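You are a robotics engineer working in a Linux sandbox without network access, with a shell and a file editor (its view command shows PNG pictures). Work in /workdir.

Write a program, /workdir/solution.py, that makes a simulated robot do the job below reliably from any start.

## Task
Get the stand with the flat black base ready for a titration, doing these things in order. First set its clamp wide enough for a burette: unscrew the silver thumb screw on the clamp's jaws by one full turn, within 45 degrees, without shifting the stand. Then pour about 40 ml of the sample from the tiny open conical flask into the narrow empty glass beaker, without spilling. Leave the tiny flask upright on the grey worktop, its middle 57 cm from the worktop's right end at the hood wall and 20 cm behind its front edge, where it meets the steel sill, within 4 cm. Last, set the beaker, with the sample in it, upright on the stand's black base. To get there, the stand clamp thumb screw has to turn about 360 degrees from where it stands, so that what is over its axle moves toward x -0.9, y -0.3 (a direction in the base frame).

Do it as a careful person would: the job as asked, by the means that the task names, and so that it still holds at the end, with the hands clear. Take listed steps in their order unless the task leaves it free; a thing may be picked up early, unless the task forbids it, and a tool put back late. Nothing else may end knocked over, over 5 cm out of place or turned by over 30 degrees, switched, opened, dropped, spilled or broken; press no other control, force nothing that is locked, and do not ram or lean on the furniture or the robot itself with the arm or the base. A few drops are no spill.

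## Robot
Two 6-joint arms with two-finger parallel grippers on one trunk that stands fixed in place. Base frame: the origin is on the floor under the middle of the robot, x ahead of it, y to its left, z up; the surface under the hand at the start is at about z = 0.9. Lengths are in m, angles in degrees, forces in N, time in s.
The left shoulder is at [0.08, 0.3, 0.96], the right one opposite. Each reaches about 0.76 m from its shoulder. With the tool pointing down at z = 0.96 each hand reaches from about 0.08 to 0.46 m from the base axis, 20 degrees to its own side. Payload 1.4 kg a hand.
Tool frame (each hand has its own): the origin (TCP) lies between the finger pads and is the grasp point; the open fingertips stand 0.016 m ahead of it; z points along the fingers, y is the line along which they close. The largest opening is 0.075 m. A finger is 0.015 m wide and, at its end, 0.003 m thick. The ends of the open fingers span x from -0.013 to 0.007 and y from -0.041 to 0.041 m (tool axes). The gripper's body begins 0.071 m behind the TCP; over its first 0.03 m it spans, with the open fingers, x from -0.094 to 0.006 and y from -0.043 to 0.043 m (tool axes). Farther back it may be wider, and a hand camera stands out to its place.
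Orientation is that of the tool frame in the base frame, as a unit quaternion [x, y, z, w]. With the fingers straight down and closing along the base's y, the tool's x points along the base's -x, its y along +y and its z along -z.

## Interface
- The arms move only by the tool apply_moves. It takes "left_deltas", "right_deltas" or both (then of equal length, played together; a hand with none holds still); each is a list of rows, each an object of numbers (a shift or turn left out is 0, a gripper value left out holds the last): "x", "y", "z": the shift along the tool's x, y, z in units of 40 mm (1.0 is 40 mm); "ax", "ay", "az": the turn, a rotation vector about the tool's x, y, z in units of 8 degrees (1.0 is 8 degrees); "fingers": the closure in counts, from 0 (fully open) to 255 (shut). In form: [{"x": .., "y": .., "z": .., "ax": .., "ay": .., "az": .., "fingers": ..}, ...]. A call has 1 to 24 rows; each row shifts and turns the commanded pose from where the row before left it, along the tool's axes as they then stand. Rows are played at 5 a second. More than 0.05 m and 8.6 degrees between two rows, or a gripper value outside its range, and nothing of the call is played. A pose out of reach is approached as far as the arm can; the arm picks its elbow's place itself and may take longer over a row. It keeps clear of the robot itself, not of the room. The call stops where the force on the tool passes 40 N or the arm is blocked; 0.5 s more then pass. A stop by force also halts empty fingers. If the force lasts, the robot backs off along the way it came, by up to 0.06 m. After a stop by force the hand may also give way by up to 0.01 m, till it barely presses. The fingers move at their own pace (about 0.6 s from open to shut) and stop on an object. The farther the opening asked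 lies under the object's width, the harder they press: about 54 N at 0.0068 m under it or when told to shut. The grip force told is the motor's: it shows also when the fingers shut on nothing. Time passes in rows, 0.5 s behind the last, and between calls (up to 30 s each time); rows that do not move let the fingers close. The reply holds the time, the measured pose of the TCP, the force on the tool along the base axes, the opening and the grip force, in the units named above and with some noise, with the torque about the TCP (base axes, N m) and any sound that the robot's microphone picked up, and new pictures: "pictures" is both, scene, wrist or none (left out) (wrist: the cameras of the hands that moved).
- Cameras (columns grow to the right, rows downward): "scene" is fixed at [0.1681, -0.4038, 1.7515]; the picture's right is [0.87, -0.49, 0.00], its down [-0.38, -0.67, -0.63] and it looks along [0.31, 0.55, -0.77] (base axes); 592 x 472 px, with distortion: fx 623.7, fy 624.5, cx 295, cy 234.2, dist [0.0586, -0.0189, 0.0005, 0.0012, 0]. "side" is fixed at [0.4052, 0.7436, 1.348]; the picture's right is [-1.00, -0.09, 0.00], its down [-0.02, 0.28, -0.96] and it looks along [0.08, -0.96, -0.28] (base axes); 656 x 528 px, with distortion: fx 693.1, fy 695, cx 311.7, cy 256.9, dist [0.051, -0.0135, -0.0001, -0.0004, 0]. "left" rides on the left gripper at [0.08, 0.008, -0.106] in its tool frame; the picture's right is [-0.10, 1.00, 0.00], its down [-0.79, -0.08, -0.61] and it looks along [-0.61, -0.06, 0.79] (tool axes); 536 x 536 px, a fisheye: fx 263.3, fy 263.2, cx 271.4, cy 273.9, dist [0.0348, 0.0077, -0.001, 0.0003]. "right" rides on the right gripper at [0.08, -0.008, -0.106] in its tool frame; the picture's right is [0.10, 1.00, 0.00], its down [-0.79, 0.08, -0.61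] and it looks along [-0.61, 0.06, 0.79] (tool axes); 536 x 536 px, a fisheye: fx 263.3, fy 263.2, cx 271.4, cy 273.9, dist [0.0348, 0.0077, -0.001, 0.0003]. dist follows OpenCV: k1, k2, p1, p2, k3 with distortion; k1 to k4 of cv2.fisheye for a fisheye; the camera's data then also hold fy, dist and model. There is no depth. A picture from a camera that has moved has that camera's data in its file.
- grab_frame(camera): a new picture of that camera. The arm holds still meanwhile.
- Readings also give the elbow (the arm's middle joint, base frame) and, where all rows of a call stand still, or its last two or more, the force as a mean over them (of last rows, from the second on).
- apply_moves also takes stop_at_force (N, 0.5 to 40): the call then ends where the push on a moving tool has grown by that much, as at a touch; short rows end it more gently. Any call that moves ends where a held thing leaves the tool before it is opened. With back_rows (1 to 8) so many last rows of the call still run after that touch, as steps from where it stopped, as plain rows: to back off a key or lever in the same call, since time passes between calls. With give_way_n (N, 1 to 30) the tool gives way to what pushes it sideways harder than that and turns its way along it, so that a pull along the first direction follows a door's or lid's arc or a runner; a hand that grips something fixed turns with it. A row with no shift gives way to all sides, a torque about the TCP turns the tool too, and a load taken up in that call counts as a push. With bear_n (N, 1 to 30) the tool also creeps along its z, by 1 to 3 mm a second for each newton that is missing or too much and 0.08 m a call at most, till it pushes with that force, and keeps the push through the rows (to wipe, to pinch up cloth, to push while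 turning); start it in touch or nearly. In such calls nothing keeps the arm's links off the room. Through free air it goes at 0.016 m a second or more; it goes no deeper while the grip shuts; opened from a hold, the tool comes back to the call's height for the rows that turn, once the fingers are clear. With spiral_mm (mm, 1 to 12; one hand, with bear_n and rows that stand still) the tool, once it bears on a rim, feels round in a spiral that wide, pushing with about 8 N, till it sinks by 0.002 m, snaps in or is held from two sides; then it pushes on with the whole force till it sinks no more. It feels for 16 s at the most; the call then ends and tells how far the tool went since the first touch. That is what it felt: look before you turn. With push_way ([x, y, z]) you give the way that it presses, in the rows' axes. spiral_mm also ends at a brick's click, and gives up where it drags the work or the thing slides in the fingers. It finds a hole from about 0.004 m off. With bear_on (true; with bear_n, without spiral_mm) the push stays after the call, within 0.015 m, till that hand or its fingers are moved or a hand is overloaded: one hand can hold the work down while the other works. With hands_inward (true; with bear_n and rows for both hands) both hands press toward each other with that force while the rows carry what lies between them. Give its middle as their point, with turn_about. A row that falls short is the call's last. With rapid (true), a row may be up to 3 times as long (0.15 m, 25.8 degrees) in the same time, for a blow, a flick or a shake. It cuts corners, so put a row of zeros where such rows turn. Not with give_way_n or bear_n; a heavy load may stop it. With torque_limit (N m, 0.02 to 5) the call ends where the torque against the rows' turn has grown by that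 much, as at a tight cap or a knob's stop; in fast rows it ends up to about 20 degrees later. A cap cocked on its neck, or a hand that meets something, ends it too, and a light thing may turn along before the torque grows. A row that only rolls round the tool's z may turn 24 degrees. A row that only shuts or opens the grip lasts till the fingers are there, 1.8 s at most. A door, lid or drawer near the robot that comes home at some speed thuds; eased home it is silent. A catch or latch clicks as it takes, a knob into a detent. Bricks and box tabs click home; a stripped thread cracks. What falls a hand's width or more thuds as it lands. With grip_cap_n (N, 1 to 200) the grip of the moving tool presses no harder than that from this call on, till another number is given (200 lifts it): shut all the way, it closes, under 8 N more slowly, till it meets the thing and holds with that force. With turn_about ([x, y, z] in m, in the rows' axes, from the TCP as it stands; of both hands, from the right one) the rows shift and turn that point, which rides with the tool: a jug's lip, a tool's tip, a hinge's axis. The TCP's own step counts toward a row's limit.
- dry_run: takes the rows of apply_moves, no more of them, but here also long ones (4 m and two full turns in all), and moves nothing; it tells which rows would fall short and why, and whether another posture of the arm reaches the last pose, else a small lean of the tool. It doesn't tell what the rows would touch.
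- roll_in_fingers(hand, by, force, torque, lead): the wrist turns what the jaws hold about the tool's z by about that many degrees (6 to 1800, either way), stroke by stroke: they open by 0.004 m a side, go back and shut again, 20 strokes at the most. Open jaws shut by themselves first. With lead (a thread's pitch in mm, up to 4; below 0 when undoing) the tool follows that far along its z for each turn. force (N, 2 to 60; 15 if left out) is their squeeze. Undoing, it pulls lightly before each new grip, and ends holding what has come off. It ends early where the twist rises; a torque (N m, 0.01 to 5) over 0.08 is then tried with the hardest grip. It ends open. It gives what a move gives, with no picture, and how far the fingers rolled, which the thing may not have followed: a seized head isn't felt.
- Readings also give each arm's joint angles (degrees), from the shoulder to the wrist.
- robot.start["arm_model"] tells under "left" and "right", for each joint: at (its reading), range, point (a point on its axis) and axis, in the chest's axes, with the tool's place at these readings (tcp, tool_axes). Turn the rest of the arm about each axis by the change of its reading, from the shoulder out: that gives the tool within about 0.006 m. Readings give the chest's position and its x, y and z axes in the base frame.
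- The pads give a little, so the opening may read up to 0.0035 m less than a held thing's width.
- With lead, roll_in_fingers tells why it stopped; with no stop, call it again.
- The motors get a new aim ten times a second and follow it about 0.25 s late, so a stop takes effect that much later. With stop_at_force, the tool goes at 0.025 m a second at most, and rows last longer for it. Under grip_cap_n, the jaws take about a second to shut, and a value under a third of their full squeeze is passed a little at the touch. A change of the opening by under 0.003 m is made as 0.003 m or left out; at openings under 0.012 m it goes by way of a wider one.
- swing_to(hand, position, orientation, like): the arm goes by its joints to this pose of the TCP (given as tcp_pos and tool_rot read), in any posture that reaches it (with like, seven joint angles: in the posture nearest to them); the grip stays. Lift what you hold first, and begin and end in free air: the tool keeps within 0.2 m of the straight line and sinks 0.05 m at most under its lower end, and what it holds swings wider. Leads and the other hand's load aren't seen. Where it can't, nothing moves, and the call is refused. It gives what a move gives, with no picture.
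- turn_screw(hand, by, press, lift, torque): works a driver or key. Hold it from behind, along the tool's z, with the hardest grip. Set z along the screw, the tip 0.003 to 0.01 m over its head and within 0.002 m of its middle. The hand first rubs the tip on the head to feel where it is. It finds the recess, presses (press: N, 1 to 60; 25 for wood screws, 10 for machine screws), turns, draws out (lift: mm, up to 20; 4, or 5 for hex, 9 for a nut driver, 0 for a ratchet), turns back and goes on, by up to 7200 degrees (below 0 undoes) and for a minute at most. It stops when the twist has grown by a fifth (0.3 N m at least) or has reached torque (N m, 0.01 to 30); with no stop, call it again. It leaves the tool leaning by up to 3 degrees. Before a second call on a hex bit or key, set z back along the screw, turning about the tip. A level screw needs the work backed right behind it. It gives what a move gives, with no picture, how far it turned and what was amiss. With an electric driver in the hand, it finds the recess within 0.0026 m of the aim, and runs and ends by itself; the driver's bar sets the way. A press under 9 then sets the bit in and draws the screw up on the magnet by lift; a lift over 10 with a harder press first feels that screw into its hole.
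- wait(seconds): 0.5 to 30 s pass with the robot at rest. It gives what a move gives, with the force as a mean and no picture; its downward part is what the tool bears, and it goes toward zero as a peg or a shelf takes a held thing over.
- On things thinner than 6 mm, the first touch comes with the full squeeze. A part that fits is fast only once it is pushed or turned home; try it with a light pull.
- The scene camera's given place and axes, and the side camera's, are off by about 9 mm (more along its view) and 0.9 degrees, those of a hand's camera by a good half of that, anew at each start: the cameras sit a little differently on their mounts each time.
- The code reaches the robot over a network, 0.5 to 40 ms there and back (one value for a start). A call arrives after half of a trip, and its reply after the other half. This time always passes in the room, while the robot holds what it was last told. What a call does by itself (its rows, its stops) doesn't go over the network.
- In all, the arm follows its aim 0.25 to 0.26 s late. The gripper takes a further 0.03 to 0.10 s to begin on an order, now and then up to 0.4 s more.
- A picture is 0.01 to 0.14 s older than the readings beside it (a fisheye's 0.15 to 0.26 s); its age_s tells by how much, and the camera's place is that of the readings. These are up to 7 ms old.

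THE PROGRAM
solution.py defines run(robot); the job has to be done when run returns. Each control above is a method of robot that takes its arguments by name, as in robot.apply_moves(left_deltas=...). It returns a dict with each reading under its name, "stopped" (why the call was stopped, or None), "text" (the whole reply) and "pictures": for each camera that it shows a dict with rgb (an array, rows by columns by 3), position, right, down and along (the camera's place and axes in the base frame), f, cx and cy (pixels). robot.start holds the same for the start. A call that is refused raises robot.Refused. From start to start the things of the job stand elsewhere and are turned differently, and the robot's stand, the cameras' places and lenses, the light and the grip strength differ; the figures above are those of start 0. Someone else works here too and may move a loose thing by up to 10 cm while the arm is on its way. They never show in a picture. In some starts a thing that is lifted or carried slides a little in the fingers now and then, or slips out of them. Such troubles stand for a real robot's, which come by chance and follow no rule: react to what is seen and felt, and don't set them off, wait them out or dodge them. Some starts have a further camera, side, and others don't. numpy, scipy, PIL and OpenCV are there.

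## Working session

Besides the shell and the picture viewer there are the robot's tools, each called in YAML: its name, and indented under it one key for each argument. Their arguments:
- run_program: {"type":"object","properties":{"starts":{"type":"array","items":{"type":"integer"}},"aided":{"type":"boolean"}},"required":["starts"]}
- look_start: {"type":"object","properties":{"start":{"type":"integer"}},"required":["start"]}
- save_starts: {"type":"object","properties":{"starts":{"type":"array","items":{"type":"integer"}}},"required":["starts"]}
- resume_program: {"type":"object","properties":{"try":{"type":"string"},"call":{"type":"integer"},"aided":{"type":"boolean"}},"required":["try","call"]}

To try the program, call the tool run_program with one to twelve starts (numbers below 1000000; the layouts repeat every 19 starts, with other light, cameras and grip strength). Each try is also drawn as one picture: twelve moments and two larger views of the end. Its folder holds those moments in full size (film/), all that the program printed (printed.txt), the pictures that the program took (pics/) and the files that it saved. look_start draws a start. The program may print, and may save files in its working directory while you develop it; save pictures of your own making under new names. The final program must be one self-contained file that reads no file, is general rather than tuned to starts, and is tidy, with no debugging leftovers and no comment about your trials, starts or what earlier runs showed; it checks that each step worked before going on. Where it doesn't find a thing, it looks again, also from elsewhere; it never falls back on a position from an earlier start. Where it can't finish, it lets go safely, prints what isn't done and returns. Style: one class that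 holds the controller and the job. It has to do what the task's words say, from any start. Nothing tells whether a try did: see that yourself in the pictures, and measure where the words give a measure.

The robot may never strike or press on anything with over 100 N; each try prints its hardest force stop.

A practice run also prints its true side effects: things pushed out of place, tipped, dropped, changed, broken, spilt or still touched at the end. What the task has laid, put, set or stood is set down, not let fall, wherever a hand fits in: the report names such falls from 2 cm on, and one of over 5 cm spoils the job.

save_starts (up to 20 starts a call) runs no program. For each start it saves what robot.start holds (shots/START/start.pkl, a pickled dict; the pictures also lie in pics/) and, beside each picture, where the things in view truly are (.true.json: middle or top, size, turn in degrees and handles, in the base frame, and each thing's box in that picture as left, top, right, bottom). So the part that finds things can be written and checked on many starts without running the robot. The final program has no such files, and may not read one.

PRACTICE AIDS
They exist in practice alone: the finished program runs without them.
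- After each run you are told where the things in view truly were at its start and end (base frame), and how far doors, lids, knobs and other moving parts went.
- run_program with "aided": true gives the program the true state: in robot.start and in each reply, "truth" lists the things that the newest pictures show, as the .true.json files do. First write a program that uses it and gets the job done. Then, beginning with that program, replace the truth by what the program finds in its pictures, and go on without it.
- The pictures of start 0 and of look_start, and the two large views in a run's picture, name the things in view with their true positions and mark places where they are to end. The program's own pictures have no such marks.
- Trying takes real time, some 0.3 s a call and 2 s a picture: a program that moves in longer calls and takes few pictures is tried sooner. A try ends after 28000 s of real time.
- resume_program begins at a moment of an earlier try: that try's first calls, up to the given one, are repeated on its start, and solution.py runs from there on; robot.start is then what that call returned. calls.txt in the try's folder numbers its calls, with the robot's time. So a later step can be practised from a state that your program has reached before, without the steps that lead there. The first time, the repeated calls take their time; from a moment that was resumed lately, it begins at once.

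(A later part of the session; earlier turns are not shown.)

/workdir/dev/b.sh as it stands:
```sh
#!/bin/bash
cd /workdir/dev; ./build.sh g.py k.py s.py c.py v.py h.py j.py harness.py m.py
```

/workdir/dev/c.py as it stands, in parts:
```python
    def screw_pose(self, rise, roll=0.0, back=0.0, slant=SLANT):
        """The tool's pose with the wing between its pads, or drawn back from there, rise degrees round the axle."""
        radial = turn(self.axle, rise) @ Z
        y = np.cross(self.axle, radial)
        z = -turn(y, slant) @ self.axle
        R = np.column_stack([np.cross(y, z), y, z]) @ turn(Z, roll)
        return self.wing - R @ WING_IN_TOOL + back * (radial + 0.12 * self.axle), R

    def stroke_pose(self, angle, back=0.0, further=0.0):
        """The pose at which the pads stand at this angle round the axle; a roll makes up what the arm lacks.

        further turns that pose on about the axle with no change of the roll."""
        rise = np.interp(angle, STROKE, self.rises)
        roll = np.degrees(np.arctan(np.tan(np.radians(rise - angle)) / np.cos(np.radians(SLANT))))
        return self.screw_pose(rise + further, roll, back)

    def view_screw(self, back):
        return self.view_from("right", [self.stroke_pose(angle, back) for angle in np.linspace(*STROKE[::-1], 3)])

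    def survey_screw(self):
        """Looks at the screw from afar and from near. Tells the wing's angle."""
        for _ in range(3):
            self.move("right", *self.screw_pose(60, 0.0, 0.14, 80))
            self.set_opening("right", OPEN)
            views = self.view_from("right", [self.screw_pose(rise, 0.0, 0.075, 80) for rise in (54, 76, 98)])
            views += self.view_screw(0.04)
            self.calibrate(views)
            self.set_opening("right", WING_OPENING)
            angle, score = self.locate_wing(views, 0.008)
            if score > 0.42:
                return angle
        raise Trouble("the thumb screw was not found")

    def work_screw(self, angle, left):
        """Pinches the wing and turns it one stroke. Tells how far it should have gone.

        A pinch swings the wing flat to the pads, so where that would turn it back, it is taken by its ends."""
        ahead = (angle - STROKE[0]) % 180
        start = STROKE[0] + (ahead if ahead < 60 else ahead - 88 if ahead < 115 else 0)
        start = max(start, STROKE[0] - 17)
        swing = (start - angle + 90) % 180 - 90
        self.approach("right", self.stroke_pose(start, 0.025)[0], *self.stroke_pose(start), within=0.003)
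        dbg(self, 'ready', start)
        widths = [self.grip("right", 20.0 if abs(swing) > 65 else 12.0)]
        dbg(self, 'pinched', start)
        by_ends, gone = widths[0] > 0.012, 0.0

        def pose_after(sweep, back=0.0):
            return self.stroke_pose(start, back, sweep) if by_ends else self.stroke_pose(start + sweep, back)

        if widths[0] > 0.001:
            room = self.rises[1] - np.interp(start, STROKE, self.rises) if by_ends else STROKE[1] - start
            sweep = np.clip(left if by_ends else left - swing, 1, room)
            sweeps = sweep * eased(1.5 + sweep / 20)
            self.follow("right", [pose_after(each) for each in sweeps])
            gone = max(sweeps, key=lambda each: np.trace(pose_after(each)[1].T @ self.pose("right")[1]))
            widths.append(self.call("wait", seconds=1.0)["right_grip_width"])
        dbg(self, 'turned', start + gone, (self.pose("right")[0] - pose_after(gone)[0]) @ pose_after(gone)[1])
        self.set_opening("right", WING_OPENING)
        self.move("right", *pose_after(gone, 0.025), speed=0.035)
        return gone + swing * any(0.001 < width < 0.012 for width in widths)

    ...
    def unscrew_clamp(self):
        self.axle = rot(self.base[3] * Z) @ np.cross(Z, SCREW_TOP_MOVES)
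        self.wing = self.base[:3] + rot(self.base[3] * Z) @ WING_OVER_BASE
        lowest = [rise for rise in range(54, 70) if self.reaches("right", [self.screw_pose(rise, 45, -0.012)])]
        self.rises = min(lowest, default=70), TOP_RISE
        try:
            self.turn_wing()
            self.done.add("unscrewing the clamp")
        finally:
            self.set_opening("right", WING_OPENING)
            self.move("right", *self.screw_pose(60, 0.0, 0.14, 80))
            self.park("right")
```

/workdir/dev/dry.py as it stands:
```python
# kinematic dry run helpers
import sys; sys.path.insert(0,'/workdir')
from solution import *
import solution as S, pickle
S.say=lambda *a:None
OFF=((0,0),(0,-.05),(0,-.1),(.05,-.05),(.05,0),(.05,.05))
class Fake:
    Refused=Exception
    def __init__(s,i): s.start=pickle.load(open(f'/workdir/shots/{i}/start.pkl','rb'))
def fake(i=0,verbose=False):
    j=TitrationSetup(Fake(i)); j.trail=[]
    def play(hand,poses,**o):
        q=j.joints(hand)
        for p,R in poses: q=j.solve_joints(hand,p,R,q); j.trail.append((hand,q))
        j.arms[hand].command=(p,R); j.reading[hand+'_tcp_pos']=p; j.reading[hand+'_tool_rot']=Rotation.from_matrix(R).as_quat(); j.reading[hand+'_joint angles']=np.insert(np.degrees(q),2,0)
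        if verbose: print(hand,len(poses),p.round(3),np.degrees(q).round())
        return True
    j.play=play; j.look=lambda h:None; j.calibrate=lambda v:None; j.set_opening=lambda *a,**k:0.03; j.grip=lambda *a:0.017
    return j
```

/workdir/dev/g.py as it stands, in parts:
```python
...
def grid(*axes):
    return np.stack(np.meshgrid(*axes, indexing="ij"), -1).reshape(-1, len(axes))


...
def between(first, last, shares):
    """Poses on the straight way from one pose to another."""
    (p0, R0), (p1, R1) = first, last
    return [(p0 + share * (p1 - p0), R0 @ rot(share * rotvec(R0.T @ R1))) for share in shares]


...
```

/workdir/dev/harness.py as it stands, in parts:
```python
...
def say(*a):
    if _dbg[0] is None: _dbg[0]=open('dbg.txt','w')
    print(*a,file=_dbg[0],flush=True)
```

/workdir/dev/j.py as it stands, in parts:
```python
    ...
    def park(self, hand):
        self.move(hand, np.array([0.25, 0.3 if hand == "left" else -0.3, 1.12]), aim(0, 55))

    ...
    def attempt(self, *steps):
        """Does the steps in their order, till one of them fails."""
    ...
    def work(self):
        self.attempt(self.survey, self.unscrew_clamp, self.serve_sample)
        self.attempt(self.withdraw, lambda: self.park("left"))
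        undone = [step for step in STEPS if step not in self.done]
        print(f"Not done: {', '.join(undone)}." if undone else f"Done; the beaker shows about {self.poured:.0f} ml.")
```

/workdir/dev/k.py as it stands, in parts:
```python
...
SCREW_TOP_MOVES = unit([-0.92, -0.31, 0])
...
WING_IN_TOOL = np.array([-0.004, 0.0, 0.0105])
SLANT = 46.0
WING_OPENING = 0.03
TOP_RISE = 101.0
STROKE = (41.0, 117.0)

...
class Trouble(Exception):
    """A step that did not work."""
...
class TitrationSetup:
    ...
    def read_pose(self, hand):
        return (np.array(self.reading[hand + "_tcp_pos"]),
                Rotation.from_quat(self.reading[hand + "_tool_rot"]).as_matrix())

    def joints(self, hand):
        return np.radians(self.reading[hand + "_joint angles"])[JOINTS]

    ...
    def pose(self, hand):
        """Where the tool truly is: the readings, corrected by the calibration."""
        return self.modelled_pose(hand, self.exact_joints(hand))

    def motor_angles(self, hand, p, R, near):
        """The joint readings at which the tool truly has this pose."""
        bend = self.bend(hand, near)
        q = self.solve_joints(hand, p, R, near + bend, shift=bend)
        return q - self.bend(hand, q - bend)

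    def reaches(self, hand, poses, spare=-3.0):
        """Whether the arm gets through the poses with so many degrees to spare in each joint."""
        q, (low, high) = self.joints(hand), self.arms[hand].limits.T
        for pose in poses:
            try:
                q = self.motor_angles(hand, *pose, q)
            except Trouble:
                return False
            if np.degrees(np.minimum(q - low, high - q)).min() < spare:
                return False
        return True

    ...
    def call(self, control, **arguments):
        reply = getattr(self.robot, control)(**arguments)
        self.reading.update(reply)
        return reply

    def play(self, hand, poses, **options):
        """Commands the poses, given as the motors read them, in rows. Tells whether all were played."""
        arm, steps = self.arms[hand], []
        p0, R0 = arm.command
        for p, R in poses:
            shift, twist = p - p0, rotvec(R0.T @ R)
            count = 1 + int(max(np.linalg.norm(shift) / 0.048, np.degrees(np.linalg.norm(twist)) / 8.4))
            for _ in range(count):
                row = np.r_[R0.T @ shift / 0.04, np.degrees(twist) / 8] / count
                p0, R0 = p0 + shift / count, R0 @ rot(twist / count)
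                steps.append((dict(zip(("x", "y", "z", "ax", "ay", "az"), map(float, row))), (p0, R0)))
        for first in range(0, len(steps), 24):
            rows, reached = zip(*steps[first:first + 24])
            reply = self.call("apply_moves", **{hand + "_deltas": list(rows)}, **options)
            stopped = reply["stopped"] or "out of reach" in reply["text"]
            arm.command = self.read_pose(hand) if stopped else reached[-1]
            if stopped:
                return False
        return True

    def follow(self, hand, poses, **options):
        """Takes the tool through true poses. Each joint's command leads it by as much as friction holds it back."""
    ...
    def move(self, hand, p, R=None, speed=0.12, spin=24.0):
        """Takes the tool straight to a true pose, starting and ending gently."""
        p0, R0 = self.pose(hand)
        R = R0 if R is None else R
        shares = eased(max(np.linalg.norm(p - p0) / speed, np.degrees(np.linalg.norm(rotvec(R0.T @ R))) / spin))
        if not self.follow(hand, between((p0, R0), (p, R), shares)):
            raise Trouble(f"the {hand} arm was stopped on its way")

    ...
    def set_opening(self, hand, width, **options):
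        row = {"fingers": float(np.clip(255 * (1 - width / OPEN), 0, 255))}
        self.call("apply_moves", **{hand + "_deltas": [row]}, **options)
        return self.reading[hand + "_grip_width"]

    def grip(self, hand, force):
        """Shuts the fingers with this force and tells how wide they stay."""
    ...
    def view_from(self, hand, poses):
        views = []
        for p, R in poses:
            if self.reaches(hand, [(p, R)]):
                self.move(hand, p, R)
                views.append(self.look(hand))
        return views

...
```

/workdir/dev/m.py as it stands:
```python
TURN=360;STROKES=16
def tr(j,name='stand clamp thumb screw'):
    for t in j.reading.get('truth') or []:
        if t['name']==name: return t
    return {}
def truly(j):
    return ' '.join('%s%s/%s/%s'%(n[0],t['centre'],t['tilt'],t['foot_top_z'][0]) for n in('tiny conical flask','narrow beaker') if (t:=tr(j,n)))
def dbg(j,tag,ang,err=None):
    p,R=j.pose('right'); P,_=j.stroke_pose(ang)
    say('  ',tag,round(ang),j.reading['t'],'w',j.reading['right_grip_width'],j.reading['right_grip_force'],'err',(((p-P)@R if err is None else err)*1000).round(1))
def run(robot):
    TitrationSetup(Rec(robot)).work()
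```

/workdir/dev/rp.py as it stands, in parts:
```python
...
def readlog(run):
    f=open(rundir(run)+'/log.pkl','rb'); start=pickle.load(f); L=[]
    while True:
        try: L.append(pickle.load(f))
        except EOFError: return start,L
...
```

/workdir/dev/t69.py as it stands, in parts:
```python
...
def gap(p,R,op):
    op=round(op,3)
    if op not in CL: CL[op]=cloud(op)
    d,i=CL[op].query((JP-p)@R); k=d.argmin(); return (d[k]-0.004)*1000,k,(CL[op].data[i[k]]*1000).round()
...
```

```bash
cd /workdir/dev; export OMP_NUM_THREADS=1; python3 - <<'EOF'
def sub(f,a,b):
    s=open(f).read(); assert s.count(a)==1,(f,a,s.count(a)); open(f,'w').write(s.replace(a,b))
sub('k.py','''        self.call("apply_moves", **{hand + "_deltas": [row]}, **options)
''','''        if self.call("apply_moves", **{hand + "_deltas": [row]}, **options)["stopped"]:
            self.arms[hand].command = self.read_pose(hand)
''')
sub('k.py','SLANT = 46.0','SLANT = 40.0')
sub('k.py','STROKE = (41.0, 117.0)','STROKE = (41.0, 122.0)')
sub('c.py','''            sweep = np.clip(left if by_ends else left - swing, 1, room)''','''            sweep = np.clip(left - (8 if by_ends else swing), 1, room)''')
sub('c.py','''            self.follow("right", [pose_after(each) for each in sweeps])''','''            self.follow("right", [pose_after(each) for each in sweeps], torque_limit=0.6)''')
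sub('c.py','''        widths = [self.grip("right", 20.0 if abs(swing) > 65 else 12.0)]''','''        widths = [self.grip("right", 12.0)]''')
sub('c.py','''        lowest = [rise for rise in range(54, 70) if self.reaches("right", [self.screw_pose(rise, 45, -0.012)])]
        self.rises = min(lowest, default=70), TOP_RISE
''','''        rises = [rise for rise in range(*RISES) if self.reaches("right", [self.screw_pose(rise, 30, -0.012)], spare=2.0)]
        self.rises = min(rises, default=70), max(rises, default=90)
        say('rises', self.rises)
''')
sub('k.py','TOP_RISE = 101.0','RISES = (54, 102)')
sub('j.py','self.attempt(self.survey, self.unscrew_clamp, self.serve_sample)','self.attempt(self.survey, self.unscrew_clamp, self.serve_sample if GLASS else list)')
sub('m.py','TURN=360','GLASS=False;TURN=360')
EOF
./b.sh; cat > t72.py <<'EOF'
from dry import *
import t69
for off in OFF:
  for e in (0,-3,3):
    j=fake(0); j.arms['right'].errors[4]=np.radians(e); j.axle=np.cross(Z,SCREW_TOP_MOVES); j.wing=np.array([0.557+off[0],-0.092+off[1],1.11]); j.park('right')
    rises = [rise for rise in range(*RISES) if j.reaches("right", [j.screw_pose(rise, 30, -0.012)], spare=2.0)]; j.rises=min(rises),max(rises); j.trail=[]
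    j.move('right',*j.screw_pose(60,0,0.14,80)); j.trail=[]
    try:
        j.view_from("right", [j.screw_pose(rise, 0.0, 0.075, 80) for rise in (54, 76, 98)]); n=len(j.view_screw(0.04))
        for ang,w in((160,0.005),(122,0.02),(170,0.02),(70,0.005)):
            j.grip=lambda *a:w; j.call=lambda *a,**k:{'right_grip_width':w}; S.dbg=lambda *a:None; j.work_screw(ang,300); n=min(n,len(j.view_screw(0.025)))
        j.move('right',*j.screw_pose(60,0,0.14,80)); res='ok'
    except Trouble as t: res=str(t)
    Q=np.degrees([q for h,q in j.trail]); L=np.degrees(j.arms['right'].limits.T)
    print(off,e,j.rises,len(rises),n,res,np.minimum(Q.min(0)-L[0],L[1]-Q.max(0)).round(),'step',np.abs(np.diff(Q,axis=0)).max(0).round()[3:])
j=t69.j; j.rises=(54,101)
for op in(0.006,0.03): print(op,*['%d:%.1f'%(a,t69.gap(*j.stroke_pose(a),op)[0]) for a in range(32,123,9)])
for op in(0.021,0.03): print('ends',op,*['%d:%.1f'%(a,t69.gap(*j.stroke_pose(34,0,a),op)[0]) for a in range(0,48,6)])
EOF
python3 t72.py
```

```text
      miss [-3.7 -1.2  0.6] [0. 0. 0.]
      miss [-1.5 -0.5  0.2] [-2.2 -0.7  0.4]
      miss [-0.6 -0.2  0.2] [-3.1 -1.   0.5]
      miss [-0.2 -0.1 -0. ] [-3.4 -1.1  0.6]
      miss [ 0.2  0.1 -1. ] [-3.6 -1.2  0.6]
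(0, 0) 0 (54, 101) 48 3 ok [146.  74.  31.  13.  26.   5.] step [17.  9.  7.]
      miss [-3.7 -1.2  0.6] [0. 0. 0.]
      miss [-1.5 -0.5  0.2] [-2.2 -0.7  0.4]
      miss [-0.6 -0.2  0.2] [-3.1 -1.   0.5]
      miss [-0.2 -0.1 -0. ] [-3.4 -1.1  0.6]
      miss [ 0.2  0.1 -1. ] [-3.6 -1.2  0.6]
(0, 0) -3 (54, 101) 48 3 ok [146.  74.  31.  13.  29.   5.] step [17.  9.  7.]
      miss [-3.7 -1.2  0.6] [0. 0. 0.]
      miss [-1.5 -0.5  0.2] [-2.2 -0.7  0.4]
      miss [-0.6 -0.2  0.2] [-3.1 -1.   0.5]
      miss [-0.2 -0.1 -0. ] [-3.4 -1.1  0.6]
      miss [ 0.2  0.1 -1. ] [-3.6 -1.2  0.6]
(0, 0) 3 (54, 101) 48 3 ok [146.  74.  31.  13.  23.   5.] step [17.  9.  7.]
      miss [-3.8 -0.8  0.9] [0. 0. 0.]
      miss [-1.5 -0.3  0.3] [-2.3 -0.5  0.5]
      miss [-0.6 -0.1  0.2] [-3.2 -0.6  0.8]
      miss [-0.3 -0.  -0. ] [-3.6 -0.7  0.9]
      miss [ 0.2  0.  -1. ] [-3.7 -0.7  0.9]
(0, -0.05) 0 (54, 101) 48 3 ok [146.  71.  27.   9.  18.   9.] step [17.  8.  7.]
      miss [-3.8 -0.8  0.9] [0. 0. 0.]
      miss [-1.5 -0.3  0.3] [-2.3 -0.5  0.5]
      miss [-0.6 -0.1  0.2] [-3.2 -0.6  0.8]
      miss [-0.3 -0.  -0. ] [-3.6 -0.7  0.9]
      miss [ 0.2  0.  -1. ] [-3.7 -0.7  0.9]
(0, -0.05) -3 (54, 101) 48 3 ok [146.  71.  27.   9.  21.   9.] step [17.  8.  7.]
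      miss [-3.8 -0.8  0.9] [0. 0. 0.]
      miss [-1.5 -0.3  0.3] [-2.3 -0.5  0.5]
      miss [-0.6 -0.1  0.2] [-3.2 -0.6  0.8]
      miss [-0.3 -0.  -0. ] [-3.6 -0.7  0.9]
      miss [ 0.2  0.  -1. ] [-3.7 -0.7  0.9]
(0, -0.05) 3 (54, 101) 48 3 ok [146.  71.  27.   9.  15.   9.] step [17.  8.  7.]
      miss [-3.7 -0.3  1.5] [0. 0. 0.]
      miss [-1.5 -0.1  0.6] [-2.2 -0.2  0.9]
      miss [ 0.7 -0.1  6.4] [-3.2 -0.3  1.2]
      miss [ 0.1 -0.   1.9] [-2.7 -0.3  5. ]
      miss [ 0.2 -0.   2.3] [-2.7 -0.4  5. ]
      miss [-1.1  0.1 -4.7] [-2.6 -0.4  5. ]
      miss [-0.4  0.  -1.9] [-3.2 -0.3  2.2]
(0, -0.1) 0 (54, 101) 48 1 ok [139.  69.  25.   1.  12.  -0.] step [18.  7.  7.]
      miss [-3.7 -0.3  1.5] [0. 0. 0.]
      miss [-1.5 -0.1  0.6] [-2.2 -0.2  0.9]
      miss [ 0.7 -0.1  6.4] [-3.2 -0.3  1.2]
      miss [ 0.1 -0.   1.9] [-2.7 -0.3  5. ]
      miss [ 0.2 -0.   2.3] [-2.7 -0.4  5. ]
      miss [-1.1  0.1 -4.7] [-2.6 -0.4  5. ]
      miss [-0.4  0.  -1.9] [-3.2 -0.3  2.2]
(0, -0.1) -3 (54, 101) 48 1 ok [139.  69.  25.   1.  15.  -0.] step [18.  7.  7.]
      miss [-3.7 -0.3  1.5] [0. 0. 0.]
      miss [-1.5 -0.1  0.6] [-2.2 -0.2  0.9]
      miss [ 0.7 -0.1  6.4] [-3.2 -0.3  1.2]
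      miss [ 0.1 -0.   1.9] [-2.7 -0.3  5. ]
      miss [ 0.2 -0.   2.3] [-2.7 -0.4  5. ]
      miss [-1.1  0.1 -4.7] [-2.6 -0.4  5. ]
      miss [-0.4  0.  -1.9] [-3.2 -0.3  2.2]
(0, -0.1) 3 (54, 101) 48 1 ok [139.  69.  25.   1.   9.  -0.] step [18.  7.  7.]
      miss [-3.4 -0.8  1.4] [0. 0. 0.]
      miss [-1.4 -0.3  0.5] [-2.  -0.5  0.9]
      miss [-0.5 -0.1  0.4] [-2.8 -0.7  1.2]
      miss [-0.3 -0.  -0. ] [-3.1 -0.8  1.4]
      miss [-0.   0.  -1.1] [-3.3 -0.8  1.4]
(0.05, -0.05) 0 (57, 101) 45 3 ok [146.  73.  14.  13.  18.   9.] step [17.  8.  7.]
      miss [-3.4 -0.8  1.4] [0. 0. 0.]
      miss [-1.4 -0.3  0.5] [-2.  -0.5  0.9]
      miss [-0.5 -0.1  0.4] [-2.8 -0.7  1.2]
      miss [-0.3 -0.  -0. ] [-3.1 -0.8  1.4]
      miss [-0.   0.  -1.1] [-3.3 -0.8  1.4]
(0.05, -0.05) -3 (57, 101) 45 3 ok [146.  73.  14.  13.  21.   9.] step [17.  8.  7.]
      miss [-3.4 -0.8  1.4] [0. 0. 0.]
      miss [-1.4 -0.3  0.5] [-2.  -0.5  0.9]
      miss [-0.5 -0.1  0.4] [-2.8 -0.7  1.2]
      miss [-0.3 -0.  -0. ] [-3.1 -0.8  1.4]
      miss [-0.   0.  -1.1] [-3.3 -0.8  1.4]
(0.05, -0.05) 3 (57, 101) 45 3 ok [146.  73.  14.  13.  15.   9.] step [17.  8.  7.]
      miss [-3.1 -1.2  1.3] [0. 0. 0.]
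      miss [-1.4 -0.5  0.3] [-1.9 -0.7  0.8]
      miss [-0.5 -0.2  0.3] [-2.7 -1.   1. ]
      miss [-0.  -0.   0.2] [-3.  -1.1  1.2]
      miss [0.9 0.1 1.3] [-3.1 -1.2  1.3]
(0.05, 0) 0 (56, 101) 46 3 ok [150.  75.  18.  17.  25.   5.] step [16.  8.  7.]
      miss [-3.1 -1.2  1.3] [0. 0. 0.]
      miss [-1.4 -0.5  0.3] [-1.9 -0.7  0.8]
      miss [-0.5 -0.2  0.3] [-2.7 -1.   1. ]
      miss [-0.  -0.   0.2] [-3.  -1.1  1.2]
      miss [0.9 0.1 1.3] [-3.1 -1.2  1.3]
(0.05, 0) -3 (56, 101) 46 3 ok [150.  75.  18.  17.  28.   5.] step [16.  8.  7.]
      miss [-3.1 -1.2  1.3] [0. 0. 0.]
      miss [-1.4 -0.5  0.3] [-1.9 -0.7  0.8]
      miss [-0.5 -0.2  0.3] [-2.7 -1.   1. ]
      miss [-0.  -0.   0.2] [-3.  -1.1  1.2]
      miss [0.9 0.1 1.3] [-3.1 -1.2  1.3]
(0.05, 0) 3 (56, 101) 46 3 ok [150.  75.  18.  17.  22.   5.] step [16.  8.  7.]
      miss [-0.3 -0.9  4.2] [0. 0. 0.]
      miss [-1.3 -0.6  0.3] [-0.2 -0.5  2.5]
      miss [0.8 0.1 1.5] [-1.  -0.9  2.7]
      miss [-1.7 -0.5 -1.6] [-0.5 -0.9  3.7]
      miss [0.  0.  1.4] [-1.5 -1.1  2.7]
(0.05, 0.05) 0 (56, 101) 46 3 ok [143.  72.  14.  20.  31.   3.] step [16.  9.  7.]
      miss [-0.3 -0.9  4.2] [0. 0. 0.]
      miss [-1.3 -0.6  0.3] [-0.2 -0.5  2.5]
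      miss [0.8 0.1 1.5] [-1.  -0.9  2.7]
      miss [-1.6 -0.4 -1.6] [-0.5 -0.9  3.7]
      miss [-0.   0.   1.3] [-1.5 -1.1  2.7]
(0.05, 0.05) -3 (56, 101) 46 3 ok [143.  72.  14.  20.  34.   3.] step [16.  9.  7.]
      miss [-0.3 -0.9  4.2] [0. 0. 0.]
      miss [-1.4 -0.6  0.3] [-0.2 -0.5  2.5]
      miss [0.8 0.1 1.6] [-1.  -0.9  2.7]
      miss [-1.7 -0.5 -1.6] [-0.5 -0.9  3.6]
      miss [0.  0.  1.4] [-1.5 -1.1  2.7]
(0.05, 0.05) 3 (56, 101) 46 3 ok [143.  72.  14.  20.  28.   3.] step [16.  9.  7.]
0.006 32:6.3 41:6.6 50:6.8 59:7.0 68:7.2 77:7.2 86:7.0 95:6.8 104:6.6 113:6.4 122:6.3
0.03 32:4.4 41:5.8 50:6.2 59:6.3 68:6.6 77:9.3 86:13.4 95:11.1 104:6.8 113:4.5 122:4.7
ends 0.021 0:6.1 6:6.4 12:6.6 18:6.8 24:6.9 30:6.6 36:6.0 42:6.1
ends 0.03 0:4.7 6:4.9 12:5.0 18:5.0 24:4.8 30:4.3 36:4.7 42:6.5
```

```bash
cd /workdir/dev; export OMP_NUM_THREADS=1; python3 - <<'EOF'
def sub(f,a,b):
    s=open(f).read(); assert s.count(a)==1,(f,a,s.count(a)); open(f,'w').write(s.replace(a,b))
sub('k.py','STROKE = (41.0, 122.0)','STROKE = (41.0, 92.0, 122.0)')
sub('c.py','for angle in np.linspace(*STROKE[::-1], 3)]','for angle in np.linspace(STROKE[-1], STROKE[0], 3)]')
sub('c.py','room = self.rises[1] - np.interp(start, STROKE, self.rises) if by_ends else STROKE[1] - start','room = self.rises[-1] - np.interp(start, STROKE, self.rises) if by_ends else STROKE[-1] - start')
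sub('c.py','''        rises = [rise for rise in range(*RISES) if self.reaches("right", [self.screw_pose(rise, 30, -0.012)], spare=2.0)]
        self.rises = min(rises, default=70), max(rises, default=90)
''','''        rises = [rise for rise in range(*RISES)
                 if self.reaches("right", [self.screw_pose(rise, 30, back) for back in (-0.012, 0.04)], spare=3.0)] or [70, 90]
        self.rises = rises[0], rises[-1] - 7, rises[-1]
''')
sub('t72.py','''rises = [rise for rise in range(*RISES) if j.reaches("right", [j.screw_pose(rise, 30, -0.012)], spare=2.0)]; j.rises=min(rises),max(rises)''','''S.say=lambda *a:None; rises = [rise for rise in range(*RISES) if j.reaches("right", [j.screw_pose(rise, 30, b) for b in(-0.012,0.04)], spare=3.0)]; j.rises=min(rises),max(rises)-7,max(rises)''')
sub('t72.py','j.rises=(54,101)','j.rises=(54,94,101)')
sub('t72.py','for e in (0,-3,3):','for e in ((0,0),(-4,3),(4,-3)):')
sub('t72.py','errors[4]=','errors[[4,3]]=')
EOF
./b.sh; python3 t72.py
```

```text
(0, 0) (0, 0) (54, 94, 101) 48 3 ok [146.  74.  31.  13.  25.   5.] step [17.  9.  7.]
(0, 0) (-4, 3) (54, 94, 101) 48 3 ok [146.  74.  31.  10.  29.   5.] step [17.  9.  7.]
(0, 0) (4, -3) (54, 94, 101) 48 3 ok [146.  74.  31.  16.  21.   5.] step [17.  9.  7.]
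(0, -0.05) (0, 0) (54, 94, 101) 48 3 ok [146.  71.  27.   9.  17.   9.] step [17.  8.  7.]
(0, -0.05) (-4, 3) (54, 94, 101) 48 3 ok [146.  71.  27.   6.  21.   9.] step [17.  8.  7.]
(0, -0.05) (4, -3) (54, 94, 101) 48 3 ok [146.  71.  27.  12.  13.   9.] step [17.  8.  7.]
(0, -0.1) (0, 0) (54, 94, 101) 48 2 ok [138.  69.  25.   1.  10.   5.] step [18. 10.  7.]
(0, -0.1) (-4, 3) (54, 93, 100) 47 2 ok [138.  69.  25.   1.  14.   5.] step [18. 10.  7.]
(0, -0.1) (4, -3) (55, 94, 101) 47 3 ok [138.  69.  25.   0.   6.   7.] step [18.  8.  7.]
(0.05, -0.05) (0, 0) (57, 94, 101) 45 3 ok [146.  73.  14.  13.  18.   9.] step [17.  8.  7.]
(0.05, -0.05) (-4, 3) (57, 94, 101) 45 3 ok [146.  73.  14.  10.  22.   9.] step [16.  8.  7.]
(0.05, -0.05) (4, -3) (57, 94, 101) 45 3 ok [146.  73.  14.  16.  14.   9.] step [17.  8.  7.]
(0.05, 0) (0, 0) (56, 94, 101) 46 3 ok [150.  75.  18.  17.  25.   5.] step [16.  8.  7.]
(0.05, 0) (-4, 3) (56, 94, 101) 46 3 ok [150.  75.  18.  14.  29.   5.] step [16.  8.  7.]
(0.05, 0) (4, -3) (56, 94, 101) 46 3 ok [150.  75.  18.  20.  21.   5.] step [16.  8.  7.]
(0.05, 0.05) (0, 0) (56, 94, 101) 46 3 ok [143.  72.  14.  20.  31.   3.] step [16.  8.  7.]
(0.05, 0.05) (-4, 3) (56, 94, 101) 46 3 ok [143.  72.  14.  17.  35.   3.] step [16.  8.  7.]
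(0.05, 0.05) (4, -3) (56, 94, 101) 46 3 ok [143.  72.  14.  23.  27.   3.] step [16.  8.  7.]
0.006 32:6.3 41:6.6 50:6.7 59:6.8 68:6.9 77:7.0 86:7.1 95:7.3 104:6.9 113:6.5 122:6.3
0.03 32:4.4 41:5.8 50:6.0 59:5.7 68:5.6 77:8.0 86:12.3 95:12.2 104:7.4 113:4.7 122:4.7
ends 0.021 0:6.1 6:6.4 12:6.6 18:6.8 24:6.9 30:6.6 36:6.0 42:6.1
ends 0.03 0:4.7 6:4.9 12:5.0 18:5.0 24:4.8 30:4.3 36:4.7 42:6.5
```

```bash
cd /workdir/dev; export OMP_NUM_THREADS=1; python3 - <<'EOF'
def sub(f,a,b):
    s=open(f).read(); assert s.count(a)==1,(f,a,s.count(a)); open(f,'w').write(s.replace(a,b))
sub('k.py','''        for p, R in poses:
            if self.reaches(hand, [(p, R)]):
                self.move(hand, p, R)
''','''        for pose in poses:
            if self.reaches(hand, between(self.pose(hand), pose, np.linspace(0.2, 1, 5))):
                self.move(hand, *pose)
''')
EOF
./b.sh; python3 t72.py | grep -v "^(0.05\|^(0, 0)\|^(0, -0.05" | head -3; cat > t73.py <<'EOF'
from dry import *
j=fake(0); S.say=lambda *a:None; j.axle=np.cross(Z,SCREW_TOP_MOVES); j.wing=np.array([0.557,-0.192,1.11]); j.park('right'); j.rises=(54,94,101)
j.move('right',*j.screw_pose(60,0,0.14,80)); j.view_from("right", [j.screw_pose(rise, 0.0, 0.075, 80) for rise in (54, 76, 98)])
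for a in (122,81,41):
    j.trail=[]; j.move('right',*j.stroke_pose(a,0.04)); Q=np.degrees([q for h,q in j.trail]); print(a,Q[:,3].round(),Q[-1].round())
for b in(0,0.025,0.04): print(b,np.degrees(j.motor_angles('right',*j.stroke_pose(122,b),j.motor_angles('right',*j.stroke_pose(92,b),j.joints('right')))).round())
EOF
python3 t73.py
```

```text
(0, -0.1) (0, 0) (54, 94, 101) 48 2 ok [138.  69.  25.   1.  10.   5.] step [18. 10.  7.]
(0, -0.1) (-4, 3) (54, 93, 100) 47 2 ok [138.  69.  25.   1.  14.   5.] step [18. 10.  7.]
(0, -0.1) (4, -3) (55, 94, 101) 47 3 ok [138.  69.  25.   0.   6.   7.] step [18.  8.  7.]Traceback (most recent call last):
  File "/workdir/dev/t73.py", line 5, in <module>
    j.trail=[]; j.move('right',*j.stroke_pose(a,0.04)); Q=np.degrees([q for h,q in j.trail]); print(a,Q[:,3].round(),Q[-1].round())
                ~~~~~~^^^^^^^^^^^^^^^^^^^^^^^^^^^^^^^^
  File "/workdir/solution.py", line 365, in move
    if not self.follow(hand, between((p0, R0), (p, R), shares)):
           ~~~~~~~~~~~^^^^^^^^^^^^^^^^^^^^^^^^^^^^^^^^^^^^^^^^^
  File "/workdir/solution.py", line 355, in follow
    wanted = self.motor_angles(hand, p, R, q)
  File "/workdir/solution.py", line 308, in motor_angles
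    q = self.solve_joints(hand, p, R, near + bend, shift=bend)
  File "/workdir/solution.py", line 273, in solve_joints
    raise Trouble(f"the {hand} hand does not reach {np.round(p, 3)}")
solution.Trouble: the right hand does not reach [ 0.52  -0.221  1.103]
```

```bash
cd /workdir/dev; export OMP_NUM_THREADS=1; cat > t73.py <<'EOF'
from dry import *
j=fake(0); S.say=lambda *a:None; j.axle=np.cross(Z,SCREW_TOP_MOVES); j.wing=np.array([0.557,-0.192,1.11]); j.park('right'); j.rises=(54,94,101)
j.move('right',*j.screw_pose(60,0,0.14,80)); j.view_from("right", [j.screw_pose(rise, 0.0, 0.075, 80) for rise in (54, 76, 98)]); print(np.degrees(j.joints('right')).round())
j.arms['right'].limits[3]=np.radians([-130,130])
for a in (122,81,41):
    j.trail=[]; j.move('right',*j.stroke_pose(a,0.04)); Q=np.degrees([q for h,q in j.trail]); print(a,Q[:,3].round(),Q[-1].round())
for b in(0,0.025,0.04): print(b,np.degrees(j.motor_angles('right',*j.stroke_pose(122,b),j.motor_angles('right',*j.stroke_pose(92,b),j.joints('right')))).round())
EOF
python3 t73.py
```

```text
[  6.  -6. 150. -63.  68. -88.]
122 [-64. -66. -70. -74. -78. -81. -84. -86. -89. -90. -91. -91.] [ -9.  26. 123. -91.  14. -94.]
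81 [-89. -85. -77. -67. -56. -44. -33. -25. -19. -17. -17.] [ -9.   6. 113. -17.  12. -95.]
41 [-12.  -1.  15.  32.  47.  60.  71.  78.  80.  80.] [  -7.   29.   50.   80.   24. -111.]
0 [  -6.   28.  114.  -79.   17. -100.]
0.025 [ -8.  26. 120. -86.  15. -97.]
0.04 [ -9.  25. 123. -91.  14. -95.]
```

```bash
cd /workdir/dev; export OMP_NUM_THREADS=1; python3 - <<'EOF'
def sub(f,a,b):
    s=open(f).read(); assert s.count(a)==1,(f,a,s.count(a)); open(f,'w').write(s.replace(a,b))
sub('c.py','''        rises = [rise for rise in range(*RISES)
                 if self.reaches("right", [self.screw_pose(rise, 30, back) for back in (-0.012, 0.04)], spare=3.0)] or [70, 90]
        self.rises = rises[0], rises[-1] - 7, rises[-1]
''','''        rises = [rise for rise in range(*RISES) if self.reaches(
            "right", [self.screw_pose(rise, np.interp(rise, RISES, (30, -30)), back) for back in (-0.012, 0.04)], spare=2.0)]
        if len(rises) < 20:
            raise Trouble("the right hand does not reach round the thumb screw")
        self.rises = rises[0], rises[-1] - 7, rises[-1]
''')
sub('t72.py','j.screw_pose(rise, 30, b) for b in(-0.012,0.04)], spare=3.0','j.screw_pose(rise, np.interp(rise, RISES, (30, -30)), b) for b in(-0.012,0.04)], spare=2.0')
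EOF
./b.sh; python3 t72.py | cut -c1-100
```

```text
(0, 0) (0, 0) (54, 94, 101) 48 3 ok [146.  74.  31.  13.  25.   5.] step [17.  9.  7.]
(0, 0) (-4, 3) (54, 94, 101) 48 3 ok [146.  74.  31.  10.  29.   5.] step [17.  9.  7.]
(0, 0) (4, -3) (54, 94, 101) 48 3 ok [146.  74.  31.  16.  21.   5.] step [17.  9.  7.]
(0, -0.05) (0, 0) (54, 94, 101) 48 3 ok [146.  71.  27.   9.  17.   9.] step [17.  8.  7.]
(0, -0.05) (-4, 3) (54, 94, 101) 48 3 ok [146.  71.  27.   6.  21.   9.] step [17.  8.  7.]
(0, -0.05) (4, -3) (54, 94, 101) 48 3 ok [146.  71.  27.  12.  13.   9.] step [17.  8.  7.]
(0, -0.1) (0, 0) (54, 92, 99) 46 3 ok [138.  69.  25.   3.  10.   5.] step [18.  8.  7.]
(0, -0.1) (-4, 3) (54, 91, 98) 45 3 ok [138.  69.  25.   4.  14.   5.] step [18.  8.  7.]
(0, -0.1) (4, -3) (55, 93, 100) 46 3 ok [138.  69.  25.   3.   6.   7.] step [18.  8.  7.]
(0.05, -0.05) (0, 0) (57, 94, 101) 45 3 ok [146.  73.  14.  13.  18.   9.] step [17.  8.  7.]
(0.05, -0.05) (-4, 3) (57, 94, 101) 45 3 ok [146.  73.  14.  10.  22.   9.] step [16.  8.  7.]
(0.05, -0.05) (4, -3) (57, 94, 101) 45 3 ok [146.  73.  14.  16.  14.   9.] step [17.  8.  7.]
(0.05, 0) (0, 0) (56, 94, 101) 46 3 ok [150.  75.  18.  17.  25.   5.] step [16.  8.  7.]
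(0.05, 0) (-4, 3) (56, 94, 101) 46 3 ok [150.  75.  18.  14.  29.   5.] step [16.  8.  7.]
(0.05, 0) (4, -3) (56, 94, 101) 46 3 ok [150.  75.  18.  20.  21.   5.] step [16.  8.  7.]
(0.05, 0.05) (0, 0) (56, 92, 99) 44 3 ok [143.  72.  14.  21.  31.  -0.] step [16.  9.  7.]
(0.05, 0.05) (-4, 3) (56, 92, 99) 44 3 ok [143.  72.  14.  18.  35.  -0.] step [16.  9.  7.]
(0.05, 0.05) (4, -3) (56, 92, 99) 44 3 ok [143.  72.  14.  24.  27.  -0.] step [16.  9.  7.]
0.006 32:6.3 41:6.6 50:6.7 59:6.8 68:6.9 77:7.0 86:7.1 95:7.3 104:6.9 113:6.5 122:6.3
0.03 32:4.4 41:5.8 50:6.0 59:5.7 68:5.6 77:8.0 86:12.3 95:12.2 104:7.4 113:4.7 122:4.7
ends 0.021 0:6.1 6:6.4 12:6.6 18:6.8 24:6.9 30:6.6 36:6.0 42:6.1
ends 0.03 0:4.7 6:4.9 12:5.0 18:5.0 24:4.8 30:4.3 36:4.7 42:6.5
```

```bash
cd /workdir/dev; export OMP_NUM_THREADS=1; python3 - <<'EOF'
def sub(f,a,b):
    s=open(f).read(); assert s.count(a)==1,(f,a,s.count(a)); open(f,'w').write(s.replace(a,b))
s=open('c.py').read(); i=s.index('    def stroke_pose'); k=s.index('    def survey_screw')
s=s[:i]+'''    def pad_pose(self, angle, rise, back=0.0, further=0.0):
        """The pose at this rise that is rolled so that the pads stand at this angle round the axle.

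        further turns that pose on about the axle with no change of the roll."""
        roll = np.degrees(np.arctan(np.tan(np.radians(rise - angle)) / np.cos(np.radians(SLANT))))
        return self.screw_pose(rise + further, roll, back)

    def plan_stroke(self):
        """The pads' angles and the hand's rises from a stroke's start to its end, as far as the arm reaches."""
        def reached(angles, rises):
            return [(angle, rise) for angle, rise in grid(angles, rises)
                    if self.reaches("right", [self.pad_pose(angle, rise, back) for back in (-0.012, 0.04)], spare=2.0)]

        starts, ends = reached([30], range(54, 70)), reached(range(100, 123, 2), range(89, 102, 2))
        if not starts or not ends:
            raise Trouble("the right hand does not reach round the thumb screw")
        last, top = max(ends)
        return Record(angles=(41, top - 9, last), rises=(starts[0][1], top - 7, top))

    def stroke_pose(self, angle, back=0.0, further=0.0):
        return self.pad_pose(angle, np.interp(angle, self.stroke.angles, self.stroke.rises), back, further)

    def view_screw(self, back):
        first, _, last = self.stroke.angles
        return self.view_from("right", [self.stroke_pose(angle, back) for angle in np.linspace(last, first, 3)])

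'''+s[k:]
i=s.index('        rises = [rise for rise'); k=s.index("        say('rises'")
s=s[:i]+"        self.stroke = self.plan_stroke()\n"+s[k:].replace('self.rises)','self.stroke)',1)
open('c.py','w').write(s)
sub('c.py','''        ahead = (angle - STROKE[0]) % 180
        start = STROKE[0] + (ahead if ahead < 60 else ahead - 88 if ahead < 115 else 0)
        start = max(start, STROKE[0] - 17)
''','''        angles, rises = self.stroke.angles, self.stroke.rises
        ahead = (angle - angles[0]) % 180
        start = angles[0] + (ahead if ahead < 65 else max(ahead - 86, -15) if ahead < 120 else 0)
''')
sub('c.py','room = self.rises[-1] - np.interp(start, STROKE, self.rises) if by_ends else STROKE[-1] - start','room = rises[-1] - np.interp(start, angles, rises) if by_ends else angles[-1] - start')
sub('k.py','RISES = (54, 102)\nSTROKE = (41.0, 92.0, 122.0)\n','')
s=open('t72.py').read(); i=s.index('rises = [rise'); k=s.index('; j.trail=[]',i); s=s[:i]+'j.stroke=j.plan_stroke()'+s[k:]
s=s.replace('j.rises,len(rises)','np.int32(j.stroke.angles),np.int32(j.stroke.rises)').replace('j.rises=(54,94,101)','j.stroke=Record(angles=(41,92,122),rises=(54,94,101))').replace('((0,0),(-4,3),(4,-3))','((-4,3,-4),(4,-3,4))').replace('[[4,3]]','[[4,3,5]]')
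open('t72.py','w').write(s)
EOF
./b.sh; python3 t72.py | cut -c1-100 | head -12; sed -n '/def work_screw/,/^    def turn_wing/p' c.py
```

```text
(0, 0) (-4, 3, -4) [ 41  92 122] [ 54  94 101] 3 ok [146.  74.  31.  10.  29.   9.] step [17.  9.  7
(0, 0) (4, -3, 4) [ 41  92 120] [ 54  94 101] 3 ok [146.  74.  31.  17.  21.   3.] step [17.  9.  7.
(0, -0.05) (-4, 3, -4) [ 41  92 122] [ 54  94 101] 3 ok [146.  71.  27.   6.  21.  13.] step [17.  8
(0, -0.05) (4, -3, 4) [ 41  92 122] [ 54  94 101] 3 ok [146.  71.  27.  12.  13.   5.] step [17.  8.
(0, -0.1) (-4, 3, -4) [ 41  88 122] [54 90 97] 3 ok [138.  69.  25.   7.  14.   9.] step [18.  8.  7
(0, -0.1) (4, -3, 4) [ 41  90 122] [55 92 99] 3 ok [138.  69.  25.   6.   6.   3.] step [18.  8.  7.
(0.05, -0.05) (-4, 3, -4) [ 41  92 122] [ 58  94 101] 3 ok [146.  75.  17.  10.  22.  13.] step [16.
(0.05, -0.05) (4, -3, 4) [ 41  92 122] [ 58  94 101] 3 ok [146.  75.  17.  16.  14.   5.] step [17. 
(0.05, 0) (-4, 3, -4) [ 41  92 122] [ 56  94 101] 3 ok [150.  74.  17.  14.  29.   9.] step [16.  8.
(0.05, 0) (4, -3, 4) [ 41  92 120] [ 56  94 101] 3 ok [150.  74.  17.  21.  21.   4.] step [16.  9. 
(0.05, 0.05) (-4, 3, -4) [ 41  92 122] [ 57  94 101] 3 ok [143.  75.  19.  17.  35.   7.] step [16. 
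(0.05, 0.05) (4, -3, 4) [ 41  92 118] [ 57  94 101] 3 ok [143.  75.  19.  24.  27.   3.] step [16.  
    def work_screw(self, angle, left):
        """Pinches the wing and turns it one stroke. Tells how far it should have gone.

        A pinch swings the wing flat to the pads, so where that would turn it back, it is taken by its ends."""
        angles, rises = self.stroke.angles, self.stroke.rises
        ahead = (angle - angles[0]) % 180
        start = angles[0] + (ahead if ahead < 65 else max(ahead - 86, -15) if ahead < 120 else 0)
        swing = (start - angle + 90) % 180 - 90
        self.approach("right", self.stroke_pose(start, 0.025)[0], *self.stroke_pose(start), within=0.003)
        dbg(self, 'ready', start)
        widths = [self.grip("right", 12.0)]
        dbg(self, 'pinched', start)
        by_ends, gone = widths[0] > 0.012, 0.0

        def pose_after(sweep, back=0.0):
            return self.stroke_pose(start, back, sweep) if by_ends else self.stroke_pose(start + sweep, back)

        if widths[0] > 0.001:
            room = rises[-1] - np.interp(start, angles, rises) if by_ends else angles[-1] - start
            sweep = np.clip(left - (8 if by_ends else swing), 1, room)
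            sweeps = sweep * eased(1.5 + sweep / 20)
            self.follow("right", [pose_after(each) for each in sweeps], torque_limit=0.6)
            gone = max(sweeps, key=lambda each: np.trace(pose_after(each)[1].T @ self.pose("right")[1]))
            widths.append(self.call("wait", seconds=1.0)["right_grip_width"])
        dbg(self, 'turned', start + gone, (self.pose("right")[0] - pose_after(gone)[0]) @ pose_after(gone)[1])
        self.set_opening("right", WING_OPENING)
        self.move("right", *pose_after(gone, 0.025), speed=0.035)
        return gone + swing * any(0.001 < width < 0.012 for width in widths)

    def turn_wing(self):
```

```bash
cd /workdir/dev; sed -i 's/if ahead < 120 else 0/if ahead < 112 else 0/' c.py; ./b.sh; cat > ss.py <<'EOF'
import sys,glob,rp,numpy as np,re
for d in sorted(sum([glob.glob('/workdir/runs/%s*/log.pkl'%a) for a in sys.argv[1:]],[])):
    run=d.split('/')[-2]; L=open(d[:-7]+'dbg.txt').read().split('\n'); s,C=rp.readlog(run); o=[]
    for l in L:
        w=l.split()
        if not w: continue
        if w[0]=='pinched': o.append('p%s:%.0f'%(w[1],float(w[4])*1000))
        if w[0]=='turned': o.append('>%s:%.0f e%s'%(w[1],float(w[4])*1000,','.join('%.0f'%float(x) for x in re.findall(r'-?\d+\.\d*',l.split('err')[1]))))
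        if w[0]=='ANGLE': o.append('=%.0f/%.0f/%s |'%(float(w[1]),float(w[3]),w[4].split('.')[0]))
    last=None; mv=[]
    for n,(name,kw,r) in enumerate(C):
        T={t['name']:t for t in r.get('truth') or []}; w=T.get('stand clamp thumb screw')
        if r.get('stopped') and 'right' in r['stopped']: mv.append('%d:%s'%(n,r['stopped'][8:60].split(':')[-1][:18]))
        if w is None: continue
        c=np.array(w['centre'])
        if last is not None and np.linalg.norm(c-last)>0.0011: mv.append('MOVED%d%s@%s'%(n,((c-last)*1000).round().astype(int),w['now']))
        if last is None or np.linalg.norm(c-last)>0.0011: last=c
    print(run[9:],*o,'\n     ',*mv,'Tmax %.2f'%max(np.linalg.norm(r.get('right_ft_torque',[0])) for a,b,r in C if r.get('right_grip_force',0)>4))
EOF
```

```text
(no output)
```

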